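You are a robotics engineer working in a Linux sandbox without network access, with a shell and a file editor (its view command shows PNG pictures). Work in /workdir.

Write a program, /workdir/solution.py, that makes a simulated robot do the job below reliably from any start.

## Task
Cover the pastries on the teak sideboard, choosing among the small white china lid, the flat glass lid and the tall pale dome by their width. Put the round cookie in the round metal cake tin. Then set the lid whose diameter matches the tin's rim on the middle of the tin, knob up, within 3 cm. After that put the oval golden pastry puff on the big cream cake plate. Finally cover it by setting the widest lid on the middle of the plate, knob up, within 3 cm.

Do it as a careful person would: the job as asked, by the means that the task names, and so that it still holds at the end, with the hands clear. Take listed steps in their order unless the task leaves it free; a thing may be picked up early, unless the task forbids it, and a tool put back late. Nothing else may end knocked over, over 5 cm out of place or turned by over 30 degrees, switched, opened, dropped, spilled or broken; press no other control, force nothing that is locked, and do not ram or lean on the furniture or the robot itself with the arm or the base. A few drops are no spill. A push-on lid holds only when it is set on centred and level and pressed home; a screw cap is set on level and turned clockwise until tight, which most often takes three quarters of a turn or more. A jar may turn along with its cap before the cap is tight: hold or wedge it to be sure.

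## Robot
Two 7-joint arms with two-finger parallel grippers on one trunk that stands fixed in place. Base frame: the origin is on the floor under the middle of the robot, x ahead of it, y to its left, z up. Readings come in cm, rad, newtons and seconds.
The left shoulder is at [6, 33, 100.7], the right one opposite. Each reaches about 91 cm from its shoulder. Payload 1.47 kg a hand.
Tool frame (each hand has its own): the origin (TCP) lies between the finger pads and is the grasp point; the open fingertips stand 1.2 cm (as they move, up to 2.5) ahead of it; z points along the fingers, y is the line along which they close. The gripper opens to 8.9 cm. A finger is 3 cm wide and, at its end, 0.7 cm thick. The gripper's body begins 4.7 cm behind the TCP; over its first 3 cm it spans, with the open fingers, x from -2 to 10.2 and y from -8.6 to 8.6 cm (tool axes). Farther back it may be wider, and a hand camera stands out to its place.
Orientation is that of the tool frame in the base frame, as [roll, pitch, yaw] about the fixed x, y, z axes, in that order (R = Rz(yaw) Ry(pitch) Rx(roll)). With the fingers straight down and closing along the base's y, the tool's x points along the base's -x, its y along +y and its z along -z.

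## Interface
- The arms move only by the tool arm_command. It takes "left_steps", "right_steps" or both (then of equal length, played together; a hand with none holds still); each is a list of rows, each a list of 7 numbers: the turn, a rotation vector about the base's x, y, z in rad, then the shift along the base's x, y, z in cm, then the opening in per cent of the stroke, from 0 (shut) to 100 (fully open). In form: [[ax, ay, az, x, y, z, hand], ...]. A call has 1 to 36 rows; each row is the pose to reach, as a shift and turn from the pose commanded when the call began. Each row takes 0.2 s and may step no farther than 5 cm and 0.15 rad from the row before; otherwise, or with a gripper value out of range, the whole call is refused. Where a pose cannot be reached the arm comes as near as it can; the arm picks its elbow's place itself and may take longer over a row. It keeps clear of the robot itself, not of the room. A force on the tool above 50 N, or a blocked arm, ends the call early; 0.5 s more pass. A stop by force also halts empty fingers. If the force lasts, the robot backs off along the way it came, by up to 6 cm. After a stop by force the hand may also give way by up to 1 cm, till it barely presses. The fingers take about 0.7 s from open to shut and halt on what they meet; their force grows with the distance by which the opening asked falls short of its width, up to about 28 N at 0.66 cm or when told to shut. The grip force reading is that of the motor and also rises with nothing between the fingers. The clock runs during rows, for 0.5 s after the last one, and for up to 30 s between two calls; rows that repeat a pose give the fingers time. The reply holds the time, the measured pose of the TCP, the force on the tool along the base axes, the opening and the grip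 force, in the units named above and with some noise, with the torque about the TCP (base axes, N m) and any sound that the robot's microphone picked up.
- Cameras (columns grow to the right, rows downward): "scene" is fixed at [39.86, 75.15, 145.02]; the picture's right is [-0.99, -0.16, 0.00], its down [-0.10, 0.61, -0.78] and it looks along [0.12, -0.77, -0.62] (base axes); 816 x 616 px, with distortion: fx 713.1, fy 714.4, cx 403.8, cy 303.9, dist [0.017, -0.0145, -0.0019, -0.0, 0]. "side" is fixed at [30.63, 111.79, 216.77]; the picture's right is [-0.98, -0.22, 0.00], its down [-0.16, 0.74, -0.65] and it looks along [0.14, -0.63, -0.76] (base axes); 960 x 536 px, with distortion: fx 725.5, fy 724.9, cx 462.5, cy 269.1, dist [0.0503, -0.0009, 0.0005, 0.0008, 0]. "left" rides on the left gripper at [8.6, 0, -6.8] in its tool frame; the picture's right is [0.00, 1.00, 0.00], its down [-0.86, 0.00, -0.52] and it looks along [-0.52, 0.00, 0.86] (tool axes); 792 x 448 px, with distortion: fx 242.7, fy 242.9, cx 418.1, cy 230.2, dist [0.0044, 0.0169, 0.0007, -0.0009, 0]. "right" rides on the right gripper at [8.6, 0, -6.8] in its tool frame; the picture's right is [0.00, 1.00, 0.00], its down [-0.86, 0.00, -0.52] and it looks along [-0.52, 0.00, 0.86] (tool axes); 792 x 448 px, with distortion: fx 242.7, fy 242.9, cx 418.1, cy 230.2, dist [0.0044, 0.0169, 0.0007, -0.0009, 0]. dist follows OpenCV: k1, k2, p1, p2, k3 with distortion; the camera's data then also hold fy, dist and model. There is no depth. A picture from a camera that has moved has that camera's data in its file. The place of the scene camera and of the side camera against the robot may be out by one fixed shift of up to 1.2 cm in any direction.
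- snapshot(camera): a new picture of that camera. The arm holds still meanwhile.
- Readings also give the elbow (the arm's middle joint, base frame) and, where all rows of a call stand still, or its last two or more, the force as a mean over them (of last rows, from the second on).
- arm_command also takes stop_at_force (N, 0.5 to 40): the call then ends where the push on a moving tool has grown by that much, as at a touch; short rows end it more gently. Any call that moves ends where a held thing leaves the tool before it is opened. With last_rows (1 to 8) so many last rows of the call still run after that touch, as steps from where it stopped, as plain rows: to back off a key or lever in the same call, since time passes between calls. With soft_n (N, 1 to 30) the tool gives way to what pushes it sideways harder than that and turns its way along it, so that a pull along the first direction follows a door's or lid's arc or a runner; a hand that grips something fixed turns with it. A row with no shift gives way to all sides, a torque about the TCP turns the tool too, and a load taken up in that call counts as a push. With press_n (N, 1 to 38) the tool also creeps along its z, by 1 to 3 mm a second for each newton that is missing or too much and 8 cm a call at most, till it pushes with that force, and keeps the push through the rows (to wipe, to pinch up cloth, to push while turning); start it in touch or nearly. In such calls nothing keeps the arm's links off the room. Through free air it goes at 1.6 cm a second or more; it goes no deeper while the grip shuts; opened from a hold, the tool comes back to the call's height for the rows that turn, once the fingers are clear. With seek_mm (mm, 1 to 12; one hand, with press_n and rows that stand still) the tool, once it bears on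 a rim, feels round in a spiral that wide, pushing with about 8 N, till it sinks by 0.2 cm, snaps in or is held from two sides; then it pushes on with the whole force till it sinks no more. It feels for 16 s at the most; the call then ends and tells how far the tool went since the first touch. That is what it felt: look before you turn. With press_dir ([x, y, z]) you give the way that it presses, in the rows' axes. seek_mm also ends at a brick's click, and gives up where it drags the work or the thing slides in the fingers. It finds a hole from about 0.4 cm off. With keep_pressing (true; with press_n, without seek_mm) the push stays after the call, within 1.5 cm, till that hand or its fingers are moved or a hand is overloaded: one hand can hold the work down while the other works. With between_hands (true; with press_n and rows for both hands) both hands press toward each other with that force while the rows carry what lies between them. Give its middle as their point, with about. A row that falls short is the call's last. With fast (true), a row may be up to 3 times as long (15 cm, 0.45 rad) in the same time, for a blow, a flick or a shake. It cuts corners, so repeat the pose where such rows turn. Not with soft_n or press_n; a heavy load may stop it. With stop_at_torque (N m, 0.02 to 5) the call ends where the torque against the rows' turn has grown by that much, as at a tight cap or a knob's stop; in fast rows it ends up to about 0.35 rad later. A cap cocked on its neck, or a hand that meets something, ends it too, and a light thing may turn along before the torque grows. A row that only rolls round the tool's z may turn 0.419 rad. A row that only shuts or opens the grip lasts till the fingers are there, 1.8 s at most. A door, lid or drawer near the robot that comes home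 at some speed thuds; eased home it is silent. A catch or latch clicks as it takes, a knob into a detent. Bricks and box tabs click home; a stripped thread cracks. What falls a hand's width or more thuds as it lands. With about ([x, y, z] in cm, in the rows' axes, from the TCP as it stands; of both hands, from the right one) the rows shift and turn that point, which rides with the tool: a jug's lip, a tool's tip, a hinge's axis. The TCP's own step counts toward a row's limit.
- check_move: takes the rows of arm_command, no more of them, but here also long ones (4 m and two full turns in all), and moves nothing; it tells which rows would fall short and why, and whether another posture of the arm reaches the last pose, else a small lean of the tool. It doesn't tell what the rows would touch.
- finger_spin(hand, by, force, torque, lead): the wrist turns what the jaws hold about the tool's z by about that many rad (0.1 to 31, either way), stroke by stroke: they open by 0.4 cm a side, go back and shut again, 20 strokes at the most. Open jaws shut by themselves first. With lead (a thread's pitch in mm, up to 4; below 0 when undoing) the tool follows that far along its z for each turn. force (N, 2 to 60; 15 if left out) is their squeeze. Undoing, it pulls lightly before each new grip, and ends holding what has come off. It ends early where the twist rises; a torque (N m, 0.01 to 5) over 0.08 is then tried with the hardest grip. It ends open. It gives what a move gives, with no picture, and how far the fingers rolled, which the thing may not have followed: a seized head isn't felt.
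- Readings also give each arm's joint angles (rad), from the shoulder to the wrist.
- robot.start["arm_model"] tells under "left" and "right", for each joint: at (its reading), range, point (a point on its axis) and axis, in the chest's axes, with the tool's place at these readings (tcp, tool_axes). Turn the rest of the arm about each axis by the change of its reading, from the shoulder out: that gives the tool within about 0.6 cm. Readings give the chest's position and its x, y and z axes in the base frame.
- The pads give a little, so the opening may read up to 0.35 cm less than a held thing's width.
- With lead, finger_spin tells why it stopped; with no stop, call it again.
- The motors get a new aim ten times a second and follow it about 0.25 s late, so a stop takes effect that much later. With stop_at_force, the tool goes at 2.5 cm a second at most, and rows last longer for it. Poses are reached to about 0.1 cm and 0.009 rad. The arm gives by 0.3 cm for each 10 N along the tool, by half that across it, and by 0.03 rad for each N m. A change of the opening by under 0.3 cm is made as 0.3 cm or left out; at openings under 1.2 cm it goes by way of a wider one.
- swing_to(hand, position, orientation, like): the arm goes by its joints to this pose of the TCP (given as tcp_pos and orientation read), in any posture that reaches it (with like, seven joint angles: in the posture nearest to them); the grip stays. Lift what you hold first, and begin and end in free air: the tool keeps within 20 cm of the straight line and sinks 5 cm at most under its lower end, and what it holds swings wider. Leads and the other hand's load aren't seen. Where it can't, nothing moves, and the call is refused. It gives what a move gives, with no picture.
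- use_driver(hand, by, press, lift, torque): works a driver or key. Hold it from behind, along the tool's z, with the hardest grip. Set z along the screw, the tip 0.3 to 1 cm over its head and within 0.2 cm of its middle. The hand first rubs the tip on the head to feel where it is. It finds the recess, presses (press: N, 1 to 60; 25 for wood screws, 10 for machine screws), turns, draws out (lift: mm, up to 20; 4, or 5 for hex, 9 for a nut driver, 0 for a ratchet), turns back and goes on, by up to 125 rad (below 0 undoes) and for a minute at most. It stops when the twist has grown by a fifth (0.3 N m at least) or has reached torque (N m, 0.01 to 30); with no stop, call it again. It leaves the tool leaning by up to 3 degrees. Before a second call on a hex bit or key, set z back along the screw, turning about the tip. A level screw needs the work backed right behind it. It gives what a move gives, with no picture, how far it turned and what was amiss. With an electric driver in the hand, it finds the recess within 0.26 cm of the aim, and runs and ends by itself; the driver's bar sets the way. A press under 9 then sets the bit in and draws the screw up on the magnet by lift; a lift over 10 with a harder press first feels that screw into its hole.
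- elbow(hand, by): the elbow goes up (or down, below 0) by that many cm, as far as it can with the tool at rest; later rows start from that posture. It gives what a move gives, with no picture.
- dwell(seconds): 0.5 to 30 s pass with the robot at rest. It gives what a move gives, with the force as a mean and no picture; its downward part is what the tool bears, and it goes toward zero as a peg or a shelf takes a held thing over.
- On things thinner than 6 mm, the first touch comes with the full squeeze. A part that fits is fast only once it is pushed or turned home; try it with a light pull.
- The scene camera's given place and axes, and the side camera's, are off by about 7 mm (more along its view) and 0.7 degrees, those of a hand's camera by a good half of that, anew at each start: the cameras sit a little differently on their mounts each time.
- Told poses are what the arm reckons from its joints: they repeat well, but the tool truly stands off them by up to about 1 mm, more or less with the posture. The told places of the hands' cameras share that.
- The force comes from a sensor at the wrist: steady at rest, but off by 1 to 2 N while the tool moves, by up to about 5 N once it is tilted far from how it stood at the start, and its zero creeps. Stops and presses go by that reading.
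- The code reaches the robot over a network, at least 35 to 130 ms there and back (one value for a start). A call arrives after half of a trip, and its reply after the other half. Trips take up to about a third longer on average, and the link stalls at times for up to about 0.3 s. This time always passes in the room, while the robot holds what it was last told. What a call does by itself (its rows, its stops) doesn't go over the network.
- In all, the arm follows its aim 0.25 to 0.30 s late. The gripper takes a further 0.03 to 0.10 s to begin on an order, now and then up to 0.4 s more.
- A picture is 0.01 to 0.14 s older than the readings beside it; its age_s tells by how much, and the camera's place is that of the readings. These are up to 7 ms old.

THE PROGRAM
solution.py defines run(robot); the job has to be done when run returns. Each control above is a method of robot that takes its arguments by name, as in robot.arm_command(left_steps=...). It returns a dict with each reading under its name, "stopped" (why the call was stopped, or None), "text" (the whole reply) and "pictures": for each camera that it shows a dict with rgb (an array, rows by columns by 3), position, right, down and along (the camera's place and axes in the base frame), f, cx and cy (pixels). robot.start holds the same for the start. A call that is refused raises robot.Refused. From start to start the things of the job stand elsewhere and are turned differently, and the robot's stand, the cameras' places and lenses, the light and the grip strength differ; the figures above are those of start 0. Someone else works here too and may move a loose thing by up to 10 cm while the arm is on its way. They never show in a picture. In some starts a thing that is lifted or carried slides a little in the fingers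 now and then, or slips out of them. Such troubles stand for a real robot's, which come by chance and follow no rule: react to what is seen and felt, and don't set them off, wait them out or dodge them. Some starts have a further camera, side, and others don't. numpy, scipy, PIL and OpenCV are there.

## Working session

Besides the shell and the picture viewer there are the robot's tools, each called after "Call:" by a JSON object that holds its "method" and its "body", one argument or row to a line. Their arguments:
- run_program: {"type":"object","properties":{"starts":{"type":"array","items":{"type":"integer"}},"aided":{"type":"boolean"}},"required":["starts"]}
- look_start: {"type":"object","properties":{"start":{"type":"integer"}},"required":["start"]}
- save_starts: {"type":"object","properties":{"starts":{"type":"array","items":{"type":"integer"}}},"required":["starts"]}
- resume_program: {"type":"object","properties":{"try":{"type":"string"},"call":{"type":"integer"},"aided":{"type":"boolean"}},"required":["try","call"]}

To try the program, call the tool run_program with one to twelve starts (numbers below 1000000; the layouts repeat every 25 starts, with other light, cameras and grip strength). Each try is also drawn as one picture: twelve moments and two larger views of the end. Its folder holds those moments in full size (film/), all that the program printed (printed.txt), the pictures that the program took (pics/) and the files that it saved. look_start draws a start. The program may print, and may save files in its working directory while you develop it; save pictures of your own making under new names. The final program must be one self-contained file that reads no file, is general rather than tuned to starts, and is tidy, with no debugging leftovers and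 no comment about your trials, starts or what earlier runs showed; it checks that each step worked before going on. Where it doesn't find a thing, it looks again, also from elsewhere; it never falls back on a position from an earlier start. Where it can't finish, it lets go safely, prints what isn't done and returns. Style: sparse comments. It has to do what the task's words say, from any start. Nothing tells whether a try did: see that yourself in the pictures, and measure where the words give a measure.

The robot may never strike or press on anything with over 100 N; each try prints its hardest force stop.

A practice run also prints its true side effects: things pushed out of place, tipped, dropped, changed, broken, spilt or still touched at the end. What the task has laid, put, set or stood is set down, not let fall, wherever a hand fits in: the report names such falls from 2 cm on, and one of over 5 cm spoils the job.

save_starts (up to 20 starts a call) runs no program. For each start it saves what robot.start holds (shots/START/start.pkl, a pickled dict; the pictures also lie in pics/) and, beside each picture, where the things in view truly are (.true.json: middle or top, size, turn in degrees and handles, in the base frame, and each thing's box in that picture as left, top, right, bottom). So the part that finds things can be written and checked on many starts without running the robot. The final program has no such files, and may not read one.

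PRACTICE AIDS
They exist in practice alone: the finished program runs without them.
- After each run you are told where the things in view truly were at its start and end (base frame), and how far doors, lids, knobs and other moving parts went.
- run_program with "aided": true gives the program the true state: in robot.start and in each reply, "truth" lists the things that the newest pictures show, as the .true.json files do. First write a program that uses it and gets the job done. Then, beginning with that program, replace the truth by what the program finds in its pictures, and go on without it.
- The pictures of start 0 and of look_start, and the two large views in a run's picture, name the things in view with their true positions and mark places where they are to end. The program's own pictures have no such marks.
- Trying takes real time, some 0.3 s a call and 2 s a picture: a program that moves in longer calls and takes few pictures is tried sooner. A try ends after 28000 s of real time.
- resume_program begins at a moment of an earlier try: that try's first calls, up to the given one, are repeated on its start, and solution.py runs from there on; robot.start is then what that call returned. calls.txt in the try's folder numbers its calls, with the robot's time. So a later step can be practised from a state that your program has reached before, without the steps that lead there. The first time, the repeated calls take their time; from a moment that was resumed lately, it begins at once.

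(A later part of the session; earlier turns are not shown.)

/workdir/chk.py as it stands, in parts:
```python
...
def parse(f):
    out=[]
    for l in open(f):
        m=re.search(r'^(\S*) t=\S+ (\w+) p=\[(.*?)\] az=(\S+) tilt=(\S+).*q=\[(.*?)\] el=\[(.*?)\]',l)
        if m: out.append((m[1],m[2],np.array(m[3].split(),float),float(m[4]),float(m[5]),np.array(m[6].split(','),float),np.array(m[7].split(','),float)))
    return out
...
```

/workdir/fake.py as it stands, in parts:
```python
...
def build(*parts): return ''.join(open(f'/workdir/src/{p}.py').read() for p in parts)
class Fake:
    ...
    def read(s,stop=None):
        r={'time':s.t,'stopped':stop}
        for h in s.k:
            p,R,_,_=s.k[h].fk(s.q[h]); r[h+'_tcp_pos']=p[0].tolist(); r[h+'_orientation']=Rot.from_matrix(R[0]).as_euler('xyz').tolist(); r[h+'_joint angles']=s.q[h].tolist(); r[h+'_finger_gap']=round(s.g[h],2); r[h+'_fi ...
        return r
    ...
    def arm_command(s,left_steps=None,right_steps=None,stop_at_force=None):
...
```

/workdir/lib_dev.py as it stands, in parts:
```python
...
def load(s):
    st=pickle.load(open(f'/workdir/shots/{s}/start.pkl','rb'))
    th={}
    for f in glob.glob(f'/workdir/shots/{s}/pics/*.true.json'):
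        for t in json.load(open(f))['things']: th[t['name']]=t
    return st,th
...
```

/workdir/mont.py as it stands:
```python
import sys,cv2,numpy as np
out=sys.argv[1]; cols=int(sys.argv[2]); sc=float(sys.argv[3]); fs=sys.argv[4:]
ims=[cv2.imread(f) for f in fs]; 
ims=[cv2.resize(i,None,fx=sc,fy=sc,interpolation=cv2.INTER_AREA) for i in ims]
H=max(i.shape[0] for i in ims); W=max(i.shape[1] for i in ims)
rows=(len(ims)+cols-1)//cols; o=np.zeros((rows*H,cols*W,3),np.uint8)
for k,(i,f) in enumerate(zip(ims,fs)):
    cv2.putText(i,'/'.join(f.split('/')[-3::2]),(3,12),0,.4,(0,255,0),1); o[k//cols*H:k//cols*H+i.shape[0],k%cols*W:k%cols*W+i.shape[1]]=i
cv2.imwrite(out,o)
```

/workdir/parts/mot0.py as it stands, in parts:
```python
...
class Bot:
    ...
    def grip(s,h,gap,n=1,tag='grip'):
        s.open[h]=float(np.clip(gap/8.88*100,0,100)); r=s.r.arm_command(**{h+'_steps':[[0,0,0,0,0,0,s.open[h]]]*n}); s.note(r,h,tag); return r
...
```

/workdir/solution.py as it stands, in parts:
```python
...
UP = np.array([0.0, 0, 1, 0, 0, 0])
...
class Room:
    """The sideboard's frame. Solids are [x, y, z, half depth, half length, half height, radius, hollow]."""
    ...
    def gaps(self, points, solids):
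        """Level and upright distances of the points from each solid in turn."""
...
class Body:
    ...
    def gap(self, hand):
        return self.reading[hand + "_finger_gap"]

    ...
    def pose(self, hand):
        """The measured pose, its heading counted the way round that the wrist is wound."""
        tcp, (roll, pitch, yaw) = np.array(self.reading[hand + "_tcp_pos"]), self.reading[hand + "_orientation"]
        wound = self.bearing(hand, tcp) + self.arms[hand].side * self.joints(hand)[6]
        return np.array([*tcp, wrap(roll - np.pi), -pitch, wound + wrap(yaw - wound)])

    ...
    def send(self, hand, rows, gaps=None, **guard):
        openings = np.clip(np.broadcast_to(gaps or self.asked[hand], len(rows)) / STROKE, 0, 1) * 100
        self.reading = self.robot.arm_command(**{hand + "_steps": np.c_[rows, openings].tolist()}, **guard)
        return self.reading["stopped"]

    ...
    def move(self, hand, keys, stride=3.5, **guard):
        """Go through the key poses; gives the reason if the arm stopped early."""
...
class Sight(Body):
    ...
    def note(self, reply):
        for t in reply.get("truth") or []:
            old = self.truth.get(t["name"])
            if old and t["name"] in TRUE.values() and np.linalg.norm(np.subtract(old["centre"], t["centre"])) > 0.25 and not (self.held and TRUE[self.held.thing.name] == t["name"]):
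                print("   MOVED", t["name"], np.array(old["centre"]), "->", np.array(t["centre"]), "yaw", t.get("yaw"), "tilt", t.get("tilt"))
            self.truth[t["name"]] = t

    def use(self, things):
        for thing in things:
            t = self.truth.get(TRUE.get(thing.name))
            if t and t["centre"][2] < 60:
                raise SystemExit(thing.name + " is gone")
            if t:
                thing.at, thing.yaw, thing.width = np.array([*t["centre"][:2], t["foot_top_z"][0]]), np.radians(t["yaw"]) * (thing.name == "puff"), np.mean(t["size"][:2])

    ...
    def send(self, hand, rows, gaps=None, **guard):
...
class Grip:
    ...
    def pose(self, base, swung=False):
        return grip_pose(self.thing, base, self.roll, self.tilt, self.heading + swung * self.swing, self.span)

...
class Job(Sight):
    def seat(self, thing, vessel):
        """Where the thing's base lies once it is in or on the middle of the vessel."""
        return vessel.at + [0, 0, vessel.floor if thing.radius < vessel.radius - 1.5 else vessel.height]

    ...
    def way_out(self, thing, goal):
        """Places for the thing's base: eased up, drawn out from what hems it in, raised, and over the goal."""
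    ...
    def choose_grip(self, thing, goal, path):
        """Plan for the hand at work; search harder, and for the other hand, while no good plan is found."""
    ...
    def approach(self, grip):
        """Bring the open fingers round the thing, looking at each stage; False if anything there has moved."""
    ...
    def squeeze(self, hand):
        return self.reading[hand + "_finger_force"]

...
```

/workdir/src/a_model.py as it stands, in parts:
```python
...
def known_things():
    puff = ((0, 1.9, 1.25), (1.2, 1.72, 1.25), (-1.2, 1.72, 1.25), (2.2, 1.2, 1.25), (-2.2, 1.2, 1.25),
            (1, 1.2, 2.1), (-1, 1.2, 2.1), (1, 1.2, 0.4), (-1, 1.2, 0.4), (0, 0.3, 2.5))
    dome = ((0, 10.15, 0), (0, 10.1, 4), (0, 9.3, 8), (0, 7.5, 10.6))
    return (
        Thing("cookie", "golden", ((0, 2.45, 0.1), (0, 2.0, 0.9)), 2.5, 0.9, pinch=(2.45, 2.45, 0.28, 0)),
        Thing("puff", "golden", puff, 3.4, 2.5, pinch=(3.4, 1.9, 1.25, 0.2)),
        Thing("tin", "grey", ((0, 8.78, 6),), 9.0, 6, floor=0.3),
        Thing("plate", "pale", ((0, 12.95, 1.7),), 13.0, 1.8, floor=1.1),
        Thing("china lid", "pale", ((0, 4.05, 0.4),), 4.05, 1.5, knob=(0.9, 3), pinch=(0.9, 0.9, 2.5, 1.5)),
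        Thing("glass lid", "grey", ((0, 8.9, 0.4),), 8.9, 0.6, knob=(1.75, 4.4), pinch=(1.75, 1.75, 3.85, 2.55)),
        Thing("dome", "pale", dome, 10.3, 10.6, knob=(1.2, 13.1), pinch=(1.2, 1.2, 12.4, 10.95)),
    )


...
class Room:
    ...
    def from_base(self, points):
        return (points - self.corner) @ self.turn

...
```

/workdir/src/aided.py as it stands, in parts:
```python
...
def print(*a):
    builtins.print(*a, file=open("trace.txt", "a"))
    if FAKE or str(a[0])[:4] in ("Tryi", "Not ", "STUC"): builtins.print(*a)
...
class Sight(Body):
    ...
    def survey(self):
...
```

```bash
cd /workdir && c() { sed 's/ (left hand)//;s/ (right hand)//;s/: the force on the tool changed.*/ TOUCH/;s/; the commanded.*//;s/  */ /g' | cut -c1-130; }; echo == 48; sed -n 5,9p runs/009_start48/trace.txt | c; for s in 35 44 37 46 29; do echo == $s; awk '/PLAN glass/{exit} /TOUCH|force on the tool/&&!f{f=1} f' runs/009_start$s/trace.txt | head -7 | c;  done; echo == 37; grep -A14 "84.2 r" runs/009_start37/trace.txt | c | head -12; for s in 35 44 29; do echo == puff $s;  awk '/PLAN puff/{f=1} /PLAN dome/{exit} f' runs/009_start$s/trace.txt | grep -o "gap [0-9.]* [0-9.]*N" | sed 's/gap //' | tr '\n' '|'; echo; done
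```

```text
== 48
13.3 l n9 [ 49.71 -10.82 95.29] [-0. 0. 15.] F[0.1, -0.2, 0.3] gap 6.47 0.1N 
16.8 l n3 [ 49.44 -11.26 88.35] [-0. 0. 15.] F[0.1, 0.1, 0.0] gap 6.47 0.1N 
19.4 l n6 [ 49.36 -11.39 85.98] [ 0. 1. 15.] F[0.0, 0.0, 0.4] gap 6.47 0.1N 
21.7 l n8 [ 49.36 -11.36 85.01] [ 0. 0. 15.] F[-0.1, 0.4, 1.2] gap 6.47 0.0N in row 8 TOUCH
22.5 l n1 [ 49.35 -11.39 85.1 ] [ 0. 1. 15.] F[0.0, 0.1, 0.3] gap 6.47 0.0N 
== 35
22.9 r n8 [ 28.44 -43.6 85.48] [ 0. 25. -183.] F[-1.3, 0.2, 1.2] gap 6.48 0.5N in row 8 TOUCH
23.7 r n1 [ 28.44 -43.58 85.57] [ 0. 25. -183.] F[-0.7, 0.2, 0.4] gap 6.48 0.1N 
25.2 r n3 [ 28.44 -43.6 85.74] [ -0. 25. -183.] F[-1.1, 0.2, 3.2] gap 5.04 0.2N 
26.6 r n3 [ 28.49 -43.6 85.77] [ -0. 25. -183.] F[0.0, -0.1, 3.1] gap 4.88 4.5N 
27.6 r n2 [ 28.37 -43.59 86.62] [ 0. 25. -183.] F[-0.8, -0.1, -0.2] gap 4.88 4.2N 
29.4 r n6 [ 28.46 -43.58 93.07] [ -0. 25. -183.] F[-0.7, -0.1, -0.3] gap 4.88 4.4N 
32.4 r n10 [ 45.31 -38.31 93.11] [ 0. 25. -115.] F[-0.5, 0.1, -0.3] gap 4.88 4.4N 
== 44
22.5 l n8 [ 65.79 -14.49 85.36] [ -0. 19. -66.] F[-0.1, -0.5, 0.6] gap 6.48 0.1N in row 8 TOUCH
23.5 l n1 [ 65.76 -14.48 85.49] [ -0. 19. -66.] F[-0.1, -0.3, 0.2] gap 6.48 0.0N 
25.2 l n3 [ 65.78 -14.5 85.62] [ 0. 20. -67.] F[-0.8, -0.6, 2.6] gap 5.0 0.6N 
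26.7 l n3 [ 65.8 -14.47 85.63] [ 0. 20. -66.] F[-0.7, -0.1, 2.5] gap 5.0 4.2N 
28.0 l n3 [ 65.81 -14.46 86.6 ] [ -0. 19. -66.] F[-0.1, -0.3, -0.2] gap 5.0 4.2N 
29.9 l n6 [ 65.85 -14.51 92.97] [ -0. 19. -66.] F[-0.2, -0.3, -0.2] gap 5.0 4.0N 
32.4 l n6 [69.08 -0.29 93.06] [ -0. 19. -67.] F[0.0, -0.4, 0.0] gap 5.0 4.2N 
== 37
28.4 l n8 [ 56.27 -22.08 85.26] [ -0. -15. -195.] F[0.1, 0.4, 0.6] gap 6.48 0.2N in row 8 TOUCH
29.2 l n1 [ 56.26 -22.05 85.37] [ -0. -15. -195.] F[0.1, 0.0, 0.1] gap 6.48 0.0N 
30.8 l n3 [ 56.32 -22.1 85.54] [ -0. -15. -195.] F[0.3, 0.0, 2.7] gap 5.0 0.3N 
32.3 l n3 [ 56.31 -22.08 85.57] [ -0. -15. -195.] F[-0.1, 0.6, 3.1] gap 4.84 7.4N 
33.5 l n3 [ 56.21 -22.13 86.42] [ -0. -15. -195.] F[-0.1, -0.1, -0.1] gap 4.84 6.9N 
35.5 l n7 [ 57.72 -21.13 93.04] [ -0. -15. -195.] F[0.0, 0.1, 0.0] gap 4.84 7.2N 
38.0 l n7 [58.98 -4.84 92.95] [ 0. -15. -195.] F[0.0, 0.2, 0.1] gap 4.84 7.7N 
== 46
21.4 l n8 [ 52.51 -19.89 85.13] [ 0. -5. 123.] F[0.6, -0.4, 0.7] gap 6.49 0.0N in row 8 TOUCH
22.2 l n1 [ 52.51 -19.9 85.22] [ 0. -5. 123.] F[0.3, 0.0, -0.1] gap 6.49 0.0N 
23.9 l n3 [ 52.6 -19.85 85.42] [ -0. -5. 123.] F[1.2, 0.4, 2.8] gap 4.99 0.1N 
25.3 l n3 [ 52.49 -19.91 85.42] [ -0. -5. 123.] F[0.4, 0.2, 3.4] gap 4.83 0.1N 
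26.6 l n3 [ 52.46 -19.92 85.42] [ -0. -5. 123.] F[0.4, 0.0, 2.7] gap 4.83 3.5N 
28.0 l n3 [ 52.44 -19.93 85.43] [ -0. -5. 123.] F[0.2, 0.3, 4.1] gap 4.83 7.7N 
29.2 l n3 [ 52.57 -19.92 86.32] [ -0. -5. 123.] F[0.3, -0.2, -0.2] gap 4.83 8.3N 
== 29
27.9 l n8 [ 50.66 -11.93 85.04] [ -0. -1. -104.] F[0.0, -0.3, 0.6] gap 6.46 0.3N in row 8 TOUCH
28.7 l n1 [ 50.63 -11.91 85.2 ] [ 0. -1. -104.] F[-0.1, -0.1, 0.2] gap 6.46 0.0N 
30.2 l n3 [ 50.64 -11.94 85.34] [ 0. -1. -104.] F[-1.1, 0.7, 3.0] gap 4.93 0.8N 
32.0 l n3 [ 50.64 -11.96 85.35] [ 0. -1. -104.] F[-0.8, 0.5, 3.1] gap 4.93 4.9N 
33.0 l n2 [ 50.56 -11.9 86.16] [ 0. -1. -104.] F[-0.1, 0.0, -0.1] gap 4.93 5.1N 
34.8 l n6 [ 50.62 -11.91 92.71] [ 0. -1. -104.] F[-0.1, -0.2, -0.3] gap 4.93 5.0N 
36.9 l n6 [58.96 -0.1 92.71] [ -0. -1. -105.] F[0.0, -0.5, 0.0] gap 4.93 5.4N 
== 37
84.2 r n2 [76.77 -2.17 90.86] [-0. 46. 6.] F[-0.9, -0.9, 0.4] gap 5.88 0.2N 
 MOVED glass pot lid [78.8 -2. 85.2] -> [84.6 -0.3 85.2] yaw -91.0 tilt 0
85.7 r n3 [73.88 -2.55 97.63] [-0. 46. 6.] F[-1.3, -0.8, 0.5] gap 5.88 0.1N 
PLAN glass lid right cost 578.8 hd -1 tilt 52 roll 0 swing -0 short 0.1 aside [-0.69 -0.08] span 3.5 skew -1 V [ -5. 4.9 -14.5 12.
PLAN binds s0:-2.7@2/b0 miss 0.05 @ 2 of 12
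PLAN glass lid left cost 581.3 hd -0 tilt 53 roll 0 swing -5 short 0.0 aside [-1.04 -0.22] span 3.5 skew -0 V [ -5. 4.9 -14.5 12.4
PLAN binds s0:-2.7@2/b10 miss 0.02 @ 8 of 12
PLAN glass lid right cost 579.8 hd -2 tilt 53 roll 0 swing -16 short 0.0 aside [-0.59 0.52] span 3.5 skew -2 V [ -5. 4.9 -14.5 12.
PLAN binds s0:-2.7@2/b20 miss 0.05 @ 11 of 12
PLAN glass lid left cost 581.1 hd -2 tilt 53 roll 0 swing -0 short 0.2 aside [-1.63 0.68] span 3.5 skew -2 V [ -5. 4.9 -14.5 12.4]
PLAN binds s0:-2.7@2/b10 miss 0.03 @ 1 of 12
Trying again: the glass lid is out of reach
== puff 35
8.36 0.1N|8.36 0.1N|8.36 0.0N|6.88 0.2N|6.77 1.5N|6.68 2.6N|6.56 5.1N|6.56 4.4N|6.56 4.9N|6.56 5.0N|6.56 4.8N|6.56 4.8N|7.56 0.0N|7.56 0.0N|
== puff 44
5.54 0.2N|5.54 0.0N|5.54 0.1N|3.85 1.0N|3.82 0.3N|4.57 0.4N|3.49 0.8N|3.46 3.1N|3.35 6.8N|3.35 7.1N|3.35 6.9N|3.35 7.3N|3.35 6.8N|3.35 6.9N|4.79 0.0N|4.79 0.1N|
== puff 29
5.5 0.0N|5.5 0.0N|5.5 0.0N|3.9 0.0N|3.81 0.8N|3.68 2.8N|3.58 6.2N|3.58 5.8N|3.58 5.2N|3.58 5.9N|3.58 5.1N|3.58 5.7N|4.77 0.1N|4.77 0.0N|
```

```bash
cd /workdir && c() { sed 's/ (left hand)//;s/ (right hand)//;s/: the force on the tool changed.*/ TOUCH/;s/; the commanded.*//;s/  */ /g' | cut -c1-130; }; awk '/PLAN puff/{f=1} /PLAN dome/{exit} f' runs/009_start44/trace.txt | grep -v PLAN | sed -n 3,9p | c; python - <<'E'
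import pickle
S=pickle.load(open('runs/009_start48/sends.pkl','rb'))
for x in S:
    r=x['reading']
    if 24<r['time']<27: print({k:v for k,v in r.items() if k not in ('text',) and 'right' not in k and 'chest' not in k and 'joint' not in k and 'elbow' not in k}); print([l for l in r['text'].splitlines() if not l.startswith(('left_','right_','chest','time'))])
E
awk '/PLAN puff/{f=1} /PLAN dome/{exit} f' runs/007_start27/trace.txt | grep -o "gap [0-9.]* [0-9.]*N" | sed 's/gap //' | tr '\n' '|'
```

```text
78.6 l n7 [ 63.85 -24.41 86.16] [ 5. 42. -91.] F[-0.4, -0.6, 0.2] gap 5.54 0.1N 
80.5 l n3 [ 63.85 -24.39 86.13] [ 5. 42. -91.] F[-0.3, -0.6, 0.1] gap 3.85 1.0N 
82.2 l n3 [ 63.85 -24.38 86.13] [ 5. 42. -91.] F[-0.4, -0.5, 0.2] gap 3.82 0.3N 
84.5 l n3 [ 63.86 -24.37 86.04] [ 5. 42. -91.] F[-0.2, -0.5, 0.2] gap 4.57 0.4N in row 3: the held thing left the tool
86.3 l n3 [ 63.85 -24.37 86.06] [ 5. 42. -91.] F[-0.3, -0.5, 0.1] gap 3.49 0.8N in row 3: the held thing left the tool
87.8 l n3 [ 63.85 -24.36 86.07] [ 5. 42. -91.] F[-0.3, -0.6, 0.3] gap 3.46 3.1N 
89.8 l n3 [ 63.85 -24.36 86.07] [ 5. 42. -91.] F[-0.5, -0.6, 0.3] gap 3.35 6.8N 
{'stopped': None, 'time': 24.2, 'left_tcp_pos': [49.39, -11.38, 85.28], 'left_orientation': [3.142, -0.007, 0.262], 'left_force': [-0.7, -0.8, 3.1], 'left_mean force': [-0.43, -0.61, 2.19], 'left_ft_torque': [0.0, 0.05, 0.0], 'left_finger_gap': 5.01, 'left_finger_force': 0.0}
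["left joints allow a turn about the tool's z of: [4.189, -2.443]"]
{'stopped': 'stopped in row 3 (left hand): the held thing left the tool; the commanded pose is now the measured one', 'time': 26.2, 'left_tcp_pos': [49.41, -11.36, 85.3], 'left_orientation': [-3.141, -0.005, 0.262], 'left_force': [-0.6, 0.5, 1.4], 'left_mean force': [-0.51, 0.01, 3.59], 'left_ft_torque': [-0.03, 0.0, -0.02], 'left_finger_gap': 4.84, 'left_finger_force': 0.0, 'heard': 'crash', 'stopped in row 3 (left hand)': 'the held thing left the tool; the commanded pose is now the measured one'}
["left joints allow a turn about the tool's z of: [4.189, -2.443]", 'heard: crash', 'stopped in row 3 (left hand): the held thing left the tool; the commanded pose is now the measured one']
8.43 0.0N|8.43 0.0N|8.43 0.1N|7.17 0.0N|6.84 0.1N|6.63 3.0N|6.48 7.9N|6.45 7.5N|6.45 7.6N|6.45 7.5N|6.45 7.4N|7.47 0.0N|7.47 0.0N|
```

```bash
cd /workdir && cat > src/exp3.py <<'E'


def run(robot):
    job = Job(robot); job.held = None; job.mishaps = []
    job.note(robot.start); job.use(job.things)
    p = job.truth["cake plate"]; a = np.radians(p["yaw"] + 90)
    job.room = Room(*(np.array(p["centre"]) + Rotation.from_euler("z", a).apply([45.5 - 63, -30.7 - 25, 0]))[:2], a)
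    ck, tin = job.things[0], job.things[2]
    for _ in range(4):
        goal = job.seat(ck, tin); grip = job.choose_grip(ck, goal, job.way_out(ck, goal))
        if job.approach(grip): break
    hand = grip.hand
    def rows(*gaps, dz=0):
        t = job.reading["time"]; job.asked[hand] = gaps[-1]
        stop = job.send(hand, np.tile(dz * np.r_[0, 0, 0, 0, 0, 1.], (len(gaps), 1)), list(gaps))
        if job.reading.get("heard"): print("RES heard", job.reading["heard"]); raise SystemExit
        return f"{job.gap(hand):.2f}/{job.squeeze(hand):.1f}" + ("!" if stop else "") + (f"({job.reading['time'] - t:.1f})" if job.reading["time"] - t > 0.95 + 0.5 * len(gaps) else "")
    rows(6.3, dz=0.14)
    pats = {"A": [(4.66,)], "B": [(5.36,), (5.01,), (4.66,)], "C": [(5.7, 5.36, 5.01, 4.66)], "E": [(5.53, 4.98, 4.98), (5.38, 4.83, 4.83), (5.23, 4.68, 4.68)]}
    try:
        for k, name in enumerate("BCA" * 11 + "E" * 4 + "+" + "BCA" * 4):
            if name == "+": rows(6.3, dz=-0.14); print("RES preload"); continue
            out = [rows(*c) for c in pats[name]]
            print("RES", name, *out, f"F{job.reading[hand + '_force'][2]:.1f}")
            rows(6.3)
    except SystemExit:
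        print("RES broke in", name)
    job.move(hand, job.pose(hand) + 6 * UP)
E
cat src/{a_model,c_motion,aided,d_job,exp3}.py > solution.py && python -c "import ast;ast.parse(open('solution.py').read())"
```

```text
(no output)
```

Call:
{"method": "run_program", "body": {
  "starts": [48,44,29,22],
  "aided": true
}}

```text
start 48: the program ran to its end; ended at 141 s after 113 calls; force stops 0; side effects: fresh cookie broken; picture: runs/010_start48/film.png
truly, at the start (base frame, cm): cashew cookie middle [49.4, -11.3, 83.4], turned 24.0 degrees; round cake tin middle [59.0, 5.0, 86.0], turned -90.0 degrees; glass pot lid middle [79.0, 6.0, 85.2], turned -90.0 degrees; curry puff middle [58.4, -18.5, 84.3], turned 75.0 degrees; cake plate middle [63.0, 30.0, 83.9], turned -90.0 degrees; cake dome middle [72.7, -14.0, 89.5], turned -90.0 degrees; china mug lid middle [52.0, 47.0, 84.5], turned -90.0 degrees; drinking glass middle [61.0, 55.0, 88.8], turned -90.0 degrees; big black oven door middle [48.0, -52.4, 103.1], turned to 0.0 degrees (shut 0.0, open 88.0)
truly, at the end (base frame, cm): cashew cookie middle [291.3, -18120.1, -5999.6], turned 26.0 degrees; round cake tin middle [59.0, 5.0, 86.0], turned -90.0 degrees; glass pot lid middle [79.0, 6.0, 85.2], turned -90.0 degrees; curry puff middle [58.4, -18.5, 84.3], turned 75.0 degrees; cake plate middle [63.0, 30.0, 83.9], turned -90.0 degrees; cake dome middle [72.7, -14.0, 89.5], turned -90.0 degrees; big black oven door middle [48.0, -52.4, 103.1], turned to 0.0 degrees (shut 0.0, open 88.0); pink towel middle [56.4, -56.0, 117.3], its own corners [[46.2, -24.0, 103.6], [47.1, -90.9, 104.9], [77.2, -88.2, 113.3], [77.1, -24.3, 113.0]], 68% lying open; thai tea box middle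 [58.0, -5.4, 52.1], turned -82.0 degrees; thai tea box middle [57.9, -19.1, 52.1], turned -97.0 degrees; thai tea box middle [69.1, -5.3, 52.1], turned -85.0 degrees; thai tea box middle [58.2, 7.9, 52.1], turned -82.0 degrees
truly, parts that move: big black oven door turns from 0 (shut) to 88 (open) degrees: 0 at the start, 0 to 0 on the way, 0 at the end; teak sideboard eighth door turns from 0 (shut) to 100 (open) degrees: 0 at the start, 0 to 0 on the way, 0 at the end

start 44: the program ran to its end; ended at 190 s after 148 calls; force stops 0; side effects: none; picture: runs/010_start44/film.png
truly, at the start (base frame, cm): cashew cookie middle [65.7, -14.2, 83.4], turned 70.0 degrees; round cake tin middle [69.0, 0.0, 86.0], turned -90.0 degrees; glass pot lid middle [89.0, 1.0, 85.2], turned -90.0 degrees; curry puff middle [64.0, -25.0, 84.3], turned -90.0 degrees; cake plate middle [73.0, 25.0, 83.9], turned -90.0 degrees; cake dome middle [82.7, -19.0, 89.5], turned -90.0 degrees; china mug lid middle [62.0, 42.0, 84.5], turned -90.0 degrees
truly, at the end (base frame, cm): cashew cookie middle [65.9, -14.6, 83.4], turned 71.0 degrees; round cake tin middle [69.0, 0.0, 86.0], turned -90.0 degrees; glass pot lid middle [89.0, 1.0, 85.2], turned -90.0 degrees; curry puff middle [64.0, -25.0, 84.3], turned -90.0 degrees; cake plate middle [73.0, 25.0, 83.9], turned -90.0 degrees; cake dome middle [82.7, -19.0, 89.5], turned -90.0 degrees; big black oven door middle [58.0, -57.4, 103.1], turned to 0.0 degrees (shut 0.0, open 88.0); thai tea box middle [79.1, -10.3, 52.1], turned -85.0 degrees; thai tea box middle [78.9, -24.2, 52.1], turned -86.0 degrees
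truly, parts that move: big black oven door turns from 0 (shut) to 88 (open) degrees: 0 at the start, 0 to 0 on the way, 0 at the end; teak sideboard eighth door turns from 0 (shut) to 100 (open) degrees: 0 at the start, 0 to 0 on the way, 0 at the end

start 29: the program ran to its end; ended at 183 s after 148 calls; force stops 0; side effects: none; picture: runs/010_start29/film.png
truly, at the start (base frame, cm): cashew cookie middle [55.5, -15.0, 83.4], turned 9.0 degrees; round cake tin middle [59.0, 0.0, 86.0], turned -90.0 degrees; glass pot lid middle [79.0, 1.0, 85.2], turned -90.0 degrees; curry puff middle [56.5, -23.3, 84.3], turned 142.0 degrees; cake plate middle [63.0, 25.0, 83.9], turned -90.0 degrees; cake dome middle [72.7, -19.0, 89.5], turned -90.0 degrees; china mug lid middle [52.0, 42.0, 84.5], turned -90.0 degrees
truly, at the end (base frame, cm): cashew cookie middle [55.5, -15.0, 83.4], turned 9.0 degrees; round cake tin middle [59.0, 0.0, 86.0], turned -90.0 degrees; glass pot lid middle [79.0, 1.0, 85.2], turned -90.0 degrees; curry puff middle [56.5, -23.3, 84.3], turned 142.0 degrees; cake plate middle [63.0, 25.0, 83.9], turned -90.0 degrees; cake dome middle [72.7, -19.0, 89.5], turned -90.0 degrees; big black oven door middle [48.0, -57.4, 103.1], turned to 0.0 degrees (shut 0.0, open 88.0); pink towel middle [56.4, -61.0, 117.3], its own corners [[45.9, -28.8, 103.7], [47.0, -95.9, 104.9], [77.2, -93.2, 113.3], [77.1, -29.3, 113.0]], 69% lying open; thai tea box middle [58.0, -10.4, 52.1], turned -82.0 degrees; thai tea box middle [57.8, -24.1, 52.1], turned -97.0 degrees; thai tea box middle [58.2, 2.9, 52.1], turned -82.0 degrees
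truly, parts that move: big black oven door turns from 0 (shut) to 88 (open) degrees: 0 at the start, 0 to 0 on the way, 0 at the end; teak sideboard eighth door turns from 0 (shut) to 100 (open) degrees: 0 at the start, 0 to 0 on the way, 0 at the end

start 22: the program ran to its end; ended at 203 s after 154 calls; force stops 0; side effects: none; picture: runs/010_start22/film.png
truly, at the start (base frame, cm): cashew cookie middle [50.1, -14.8, 83.4], turned 79.0 degrees; round cake tin middle [59.0, 0.0, 86.0], turned -90.0 degrees; glass pot lid middle [79.0, 1.0, 85.2], turned -90.0 degrees; curry puff middle [57.9, -25.0, 84.3], turned -101.0 degrees; cake plate middle [63.0, 25.0, 83.9], turned -90.0 degrees; cake dome middle [72.7, -19.0, 89.5], turned -90.0 degrees; big black oven door middle [48.0, -57.4, 103.1], turned to 0.0 degrees (shut 0.0, open 88.0)
truly, at the end (base frame, cm): cashew cookie middle [58.3, -15.5, 83.4], turned 69.0 degrees; round cake tin middle [59.0, 0.0, 86.0], turned -90.0 degrees; glass pot lid middle [79.0, 1.0, 85.2], turned -90.0 degrees; curry puff middle [57.9, -25.0, 84.3], turned -101.0 degrees; cake plate middle [63.0, 25.0, 83.9], turned -90.0 degrees; cake dome middle [72.7, -19.0, 89.5], turned -90.0 degrees; big black oven door middle [48.0, -57.4, 103.1], turned to 0.0 degrees (shut 0.0, open 88.0); pink towel middle [56.4, -61.0, 117.3], its own corners [[45.9, -28.8, 103.7], [47.0, -95.9, 104.9], [77.2, -93.2, 113.3], [77.1, -29.3, 113.0]], 69% lying open; thai tea box middle [58.0, -10.4, 52.1], turned -82.0 degrees; thai tea box middle [57.8, -24.1, 52.1], turned -97.0 degrees; thai tea box middle [58.2, 2.9, 52.1], turned -82.0 degrees
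truly, parts that move: big black oven door turns from 0 (shut) to 88 (open) degrees: 0 at the start, 0 to 0 on the way, 0 at the end; teak sideboard eighth door turns from 0 (shut) to 100 (open) degrees: 0 at the start, 0 to 0 on the way, 0 at the end
```

```bash
cd /workdir; for s in 48 44 29 22; do echo == $s; python - $s <<'E'
import sys,collections
L=[l.split()[1:] for l in open(f'runs/010_start{sys.argv[1]}/trace.txt') if l.startswith('RES')]
D=collections.defaultdict(list); pre=''
for l in L:
    if l[0]=='preload': pre='+'
    elif l[0] in 'ABCE': D[pre+l[0]].append((l[-2] if l[0]!='E' else ','.join(l[1:-1]))+('*'+l[-3] if l[0]=='B' and not 4.9<float(l[-3][:4])<5.12 else '')); D[pre+'F'].append(float(l[-1][1:]))
    else: print(*l)
for k,v in D.items(): print(k,*(v if k[-1]!='F' else (min(v),max(v))))
E
done
```

```text
== 48
heard crash
broke in E
B 4.96/7.6 4.96/8.4 4.96/8.2 4.96/7.1 4.96/7.9 4.96/7.7 4.96/7.6 4.96/8.5 4.96/7.9 4.96/7.8 4.96/7.4
F 0.0 2.5
C 4.96/8.4 4.96/7.8 4.96/7.9 4.96/8.3 4.96/7.7 4.96/8.0 4.96/8.2 4.96/8.4 4.96/8.0 4.96/8.0 4.96/8.2
A 4.96/7.9 4.96/8.2(1.6) 4.96/7.9(1.5) 4.96/7.0(1.5) 4.96/7.7 4.96/7.6(1.5) 4.96/8.4 4.96/7.7 4.96/8.0(1.5) 4.96/7.9(1.5) 4.96/8.0(1.7)
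E 4.96/0.1,4.96/1.5,4.96/8.9 4.96/0.1,4.96/1.4,4.96/6.9 4.96/0.6,4.96/1.5,4.96/7.2
== 44
B 4.68/2.1!(1.5) 4.64/0.0 4.64/0.0(1.5) 4.72/0.0 4.68/0.1 4.68/0.0 4.64/0.0 4.64/0.0 4.61/0.0 4.68/0.1(1.5) 4.68/0.1(1.5)
F -0.2 2.4
C 4.64/0.2 4.64/0.1 4.72/0.1 4.68/0.1 4.68/0.1 4.64/0.0 4.64/0.0 4.61/0.0 4.68/0.0 4.68/0.0 4.68/0.0
A 4.64/0.2 4.64/0.0 4.72/0.1 4.68/0.1 4.68/0.1 4.64/0.0 4.64/0.1 4.61/0.0 4.68/0.1 4.68/0.1 4.68/0.1
E 4.97/0.1,4.90/0.0,4.64/0.0 4.97/0.0,4.82/0.0,4.64/0.1 4.97/0.1,4.82/0.1,4.68/0.0 4.97/0.2,4.90/0.1,4.68/0.1
+B 4.75/1.7(1.5) 4.72/0.3 4.64/0.0 4.64/0.0(1.6)
+F 0.2 3.6
+C 4.75/2.5 4.57/2.2 4.64/0.1 4.64/0.2
+A 4.68/3.7 4.64/0.2 4.64/0.1 4.64/0.0
== 29
B 4.99/8.8 4.99/7.3 4.99/7.6 4.99/7.2 4.99/7.9 4.99/7.5 4.99/9.3 4.99/8.9 4.99/7.1 4.99/7.4 4.99/7.7
F -0.1 2.5
C 4.99/8.6 4.99/7.1 4.99/8.0 4.99/7.2 4.99/7.4 4.99/8.3 4.99/7.3 4.99/7.4 4.99/7.3 4.99/7.0 4.99/7.5
A 4.99/7.8 4.99/7.9 4.99/7.9(1.6) 4.99/7.9 4.99/8.0(1.9) 4.99/8.1 4.99/8.2(1.6) 4.99/7.9(1.5) 4.99/7.4 4.99/7.3 4.99/7.8(1.5)
E 4.99/0.0,4.99/3.5,4.99/5.2 4.99/0.2,4.99/3.1,4.99/7.4 4.99/0.0,4.99/4.1,4.99/7.7 4.99/0.1,4.99/3.7,4.99/7.7
+B 4.99/7.7(1.5) 4.99/8.1 4.99/6.4(1.6) 4.99/8.7(1.5)
+F 1.6 2.6
+C 4.99/7.6 4.99/7.4 4.99/7.1 4.99/7.2
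+A 4.99/8.1(1.6) 4.99/8.3 4.99/8.2 4.99/8.3(1.7)
== 22
B 4.99/4.9 4.99/6.9 4.99/6.8 4.96/5.1 4.87/2.2(1.5) 4.84/4.5 4.84/4.8 4.84/2.2 4.84/4.5 4.84/2.8 4.84/2.3
F -0.1 3.8
C 4.99/6.2 4.99/5.8 4.99/5.6 4.81/2.4 4.76/2.0 4.84/4.7 4.84/4.6 4.84/4.0 4.84/2.2 4.84/4.2 4.84/4.5
A 4.99/4.4 4.96/4.9 4.96/4.0 4.87/3.2 4.87/4.5 4.84/2.5 4.84/4.3 4.84/2.3 4.84/4.3 4.84/2.2 4.84/2.9
E 4.99/0.2,4.84/0.1,4.84/1.9 4.99/0.0,4.84/0.0,4.84/2.7 4.99/0.2,4.84/0.3,4.84/2.1 4.99/0.3,4.84/0.0,4.84/3.7
+B 4.84/3.3(1.8) 4.84/2.2 4.84/2.2 4.84/2.1
+F -0.1 4.3
+C 4.84/2.4 4.84/4.3 4.84/4.0 4.84/4.0
+A 4.84/2.6 4.84/2.7 4.84/3.0 4.84/2.2
```

```bash
cd /workdir && awk '/PLAN puff/{f=1} f' runs/009_start29/trace.txt | grep -m1 "6.2N" | cut -c1-30; T=$(awk '/PLAN puff/{f=1} f' runs/009_start29/trace.txt | grep -m1 "6.2N" | cut -d' ' -f1); grep " $T s" runs/009_start29/calls.txt; cat > solution.py <<'E'
def run(robot):
    for gap in (2.6, 0):
        r = robot.arm_command(left_steps=[[0, 0, 0, 0, 0, 0, gap / 8.88 * 100]] * 4)
        print(r["left_finger_gap"], r["left_finger_force"], r.get("heard"))
    robot.arm_command(left_steps=[[0, 0, 0, 0, 0, 0, 62]] * 2)
    robot.arm_command(left_steps=[[0, 0, 0, 0, 0, 4, 62]])
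E
```

```text
85.1 l n3 [ 56.09 -23.03  86.0
79 85.1 s arm_command
```

Call:
{"method": "resume_program", "body": {
  "try": "009_start29",
  "call": 79,
  "aided": true
}}

```text
start 29: the program ran to its end; ended at 90 s after 4 calls; force stops 0; side effects: curry puff broken; picture: runs/011_start29/film.png
truly, at the start (base frame, cm): cashew cookie middle [55.5, -15.0, 83.4], turned 9.0 degrees; round cake tin middle [59.0, 0.0, 86.0], turned -90.0 degrees; glass pot lid middle [79.0, 1.0, 85.2], turned -90.0 degrees; curry puff middle [56.5, -23.3, 84.3], turned 142.0 degrees; cake plate middle [63.0, 25.0, 83.9], turned -90.0 degrees; cake dome middle [72.7, -19.0, 89.5], turned -90.0 degrees; china mug lid middle [52.0, 42.0, 84.5], turned -90.0 degrees
truly, at the end (base frame, cm): cashew cookie middle [59.0, 0.0, 83.7], turned 10.0 degrees; round cake tin middle [59.0, 0.0, 86.0], turned -90.0 degrees; glass pot lid middle [59.0, 0.0, 91.2], turned -90.0 degrees; curry puff middle [56.5, -23.4, 84.3], turned 141.0 degrees; cake plate middle [63.0, 25.0, 83.9], turned -90.0 degrees; cake dome middle [72.7, -19.0, 89.5], turned -90.0 degrees; big black oven door middle [48.0, -57.4, 103.1], turned to 0.0 degrees (shut 0.0, open 88.0); thai tea box middle [57.8, -24.1, 52.1], turned -97.0 degrees; pink towel middle [56.4, -61.0, 117.3], its own corners [[45.9, -28.8, 103.7], [47.0, -95.9, 104.9], [77.2, -93.2, 113.3], [77.1, -29.3, 113.0]], 69% lying open; thai tea box middle [58.0, -10.4, 52.1], turned -82.0 degrees
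truly, parts that move: big black oven door turns from 0 (shut) to 88 (open) degrees: 0 at the start, 0 to 0 on the way, 0 at the end; back blind slat turns from -2 (shut) to 70 (open) degrees: 0 at the start, 0 to 0 on the way, 0 at the end; back blind slat turns from -2 (shut) to 70 (open) degrees: 0 at the start, 0 to 0 on the way, 0 at the end; teak sideboard eighth door turns from 0 (shut) to 100 (open) degrees: 0 at the start, 0 to 0 on the way, 0 at the end
3.23 16.5 None
2.85 22.9 None
```

```bash
cd /workdir && sed -i 's/for gap in (2.6, 0)/for gap in (2.92,)/' solution.py
```

```text
(no output)
```

Call:
{"method": "resume_program", "body": {
  "try": "009_start29",
  "call": 79,
  "aided": true
}}

```text
start 29: the program ran to its end; ended at 90 s after 3 calls; force stops 0; side effects: none; picture: runs/012_start29/film.png
truly, at the start (base frame, cm): cashew cookie middle [55.5, -15.0, 83.4], turned 9.0 degrees; round cake tin middle [59.0, 0.0, 86.0], turned -90.0 degrees; glass pot lid middle [79.0, 1.0, 85.2], turned -90.0 degrees; curry puff middle [56.5, -23.3, 84.3], turned 142.0 degrees; cake plate middle [63.0, 25.0, 83.9], turned -90.0 degrees; cake dome middle [72.7, -19.0, 89.5], turned -90.0 degrees; china mug lid middle [52.0, 42.0, 84.5], turned -90.0 degrees
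truly, at the end (base frame, cm): cashew cookie middle [59.0, 0.0, 83.7], turned 10.0 degrees; round cake tin middle [59.0, 0.0, 86.0], turned -90.0 degrees; glass pot lid middle [59.0, 0.0, 91.2], turned -90.0 degrees; curry puff middle [56.5, -23.4, 84.3], turned 141.0 degrees; cake plate middle [63.0, 25.0, 83.9], turned -90.0 degrees; cake dome middle [72.7, -19.0, 89.5], turned -90.0 degrees; big black oven door middle [48.0, -57.4, 103.1], turned to 0.0 degrees (shut 0.0, open 88.0); thai tea box middle [57.8, -24.1, 52.1], turned -97.0 degrees; pink towel middle [56.4, -61.0, 117.3], its own corners [[45.9, -28.8, 103.7], [47.0, -95.9, 104.9], [77.2, -93.2, 113.3], [77.1, -29.3, 113.0]], 69% lying open; thai tea box middle [58.0, -10.4, 52.1], turned -82.0 degrees
truly, parts that move: big black oven door turns from 0 (shut) to 88 (open) degrees: 0 at the start, 0 to 0 on the way, 0 at the end; teak sideboard eighth door turns from 0 (shut) to 100 (open) degrees: 0 at the start, 0 to 0 on the way, 0 at the end
3.39 13.3 None
```

```bash
cd /workdir && sed -i 's/pinch=(2.45, 2.45, 0.28, 0)/pinch=(2.45, 2.45, 0.13, 0)/' src/a_model.py && cat > moved.py <<'E'
import sys; from fake import *
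os.chdir('/tmp'); which=int(sys.argv[1]); N=int(sys.argv[2]); rng=np.random.default_rng(which); res=[]
for trial in range(N):
    n=int(rng.integers(25)); M={'__name__':'__main__','FAKE':1}; exec(compile(build('a_model','c_motion','aided','d_job'),'sol','exec'),M); M['print']=lambda *a:None
    r=Fake(n,M); j=M['Job'](r); r.job=j; j.held=None; j.mishaps=[]; j.survey(); ck,pf,tin,pl,_,gl,dm=j.things
    steps=[(ck,tin),(gl,tin),(pf,pl),(dm,pl)]
    for t,v in steps[:which]: t.at=j.seat(t,v)
    t,v=steps[which]; at=t.at
    for _ in range(999):
        a=rng.uniform(0,6.28); p=at+rng.uniform(3,10)*np.array([np.cos(a),np.sin(a),0]); u=j.room.from_base(p)
        if u[0]>t.radius*.8+.5 and u[1]>t.radius+.5 and u[0]<(41 if which==1 else 37-t.radius) and all(np.linalg.norm((p-o.at)[:2])>o.radius+t.radius+.3 for o in j.things if o is not t and o.at is not None): break
    else: continue
    t.at=p; t.yaw+=rng.uniform(-.4,.4); goal=j.seat(t,v); M['HOPELESS']=1e9; vals=[]; pg=j.plan_grip
    def plan(*a): g,val=pg(*a); vals.append((val,g)); return g,val
    j.plan_grip=plan; j.choose_grip(t,goal,j.way_out(t,goal)); val,g=min(vals,key=lambda x:x[0]); res.append((round(val),n,(u[:2]+[45.5,-30.7]).round().astype(int).tolist(),round(np.degrees(g.tilt))))
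res.sort(); print(which,len(res),'median',res[len(res)//2][0],[x for x in res if x[0]>70])
E
(python moved.py 0 50; python moved.py 3 25) > /tmp/m1.txt 2>&1 & (python moved.py 2 50; python moved.py 1 25) > /tmp/m2.txt 2>&1; wait; cat /tmp/m1.txt /tmp/m2.txt
```

```text
0 50 median 21 [(75, 22, [57, -19], 23), (205, 21, [59, -20], 17), (300, 10, [55, -19], 20), (322, 15, [60, -23], 29)]
3 25 median 0 []
2 50 median 15 [(71, 10, [55, -18], -25)]
1 25 median 406 [(112, 10, [81, -1], 48), (121, 8, [82, -1], 49), (207, 13, [82, 10], 49), (273, 0, [82, 10], 49), (294, 6, [82, 4], 49), (380, 11, [83, 0], 50), (406, 21, [83, 0], 49), (486, 3, [83, 3], 48), (503, 7, [83, 6], 48), (574, 9, [84, 8], 51), (574, 20, [84, -3], 48), (582, 4, [85, 4], 53), (583, 7, [85, 7], 53), (585, 23, [85, 9], 53), (670, 10, [84, 5], 52), (679, 10, [85, -3], 54), (681, 20, [85, 2], 56), (749, 15, [85, 3], 61), (755, 9, [86, 0], 73)]
```

```bash
cd /workdir && python - <<'E'
import pickle,glob,os
L=pickle.load(open('runs/009_start35/log.pkl','rb')); F=sorted(glob.glob('runs/009_start35/pics/*.png'))
k=[i for i,l in enumerate(L) if l['truth'].get('cake dome',{}).get('tilt',0)>5][0]
print(L[k]['truth']['cake dome'], len(L),len(F), [os.path.basename(f) for f in F[k:k+6]])
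L2=pickle.load(open('runs/009_start37/log.pkl','rb')); F2=sorted(glob.glob('runs/009_start37/pics/*.png'))
k2=[i for i,l in enumerate(L2) if l['truth']['glass pot lid']['centre'][0]>83][0]; print([os.path.basename(f) for f in F2[k2:k2+6]])
os.system('python mont.py v/m1.png 3 0.6 '+' '.join(F[k:k+4]+[F2[k2]]+[f for f in F2[k2:] if 'scene' in f][:1]))
E
grep -n " 13[5-7]\.[0-9] s" runs/009_start35/calls.txt | head; grep " 8[45]\.[0-9] s" runs/009_start37/calls.txt
```

```text
{'name': 'cake dome', 'centre': [44.6, -44.2, 93.3], 'size': [19.8, 20.8, 13.1], 'yaw': -134.0, 'tilt': 28, 'foot_top_z': [81.0, 105.7]} 109 109 ['136_scene.png', '137_right.png', '138_left.png', '139_side.png', '141_right.png', '143_scene.png']
['068_right.png', '071_scene.png', '072_right.png', '073_left.png', '074_side.png', '075_scene.png']
118:118 135.5 s arm_command
119:119 136.7 s arm_command
120:120 136.8 s snapshot
121:121 136.9 s snapshot
122:122 137.0 s snapshot
123:123 137.1 s snapshot
56 84.2 s arm_command
57 84.3 s snapshot
58 85.7 s arm_command
59 85.8 s snapshot
```

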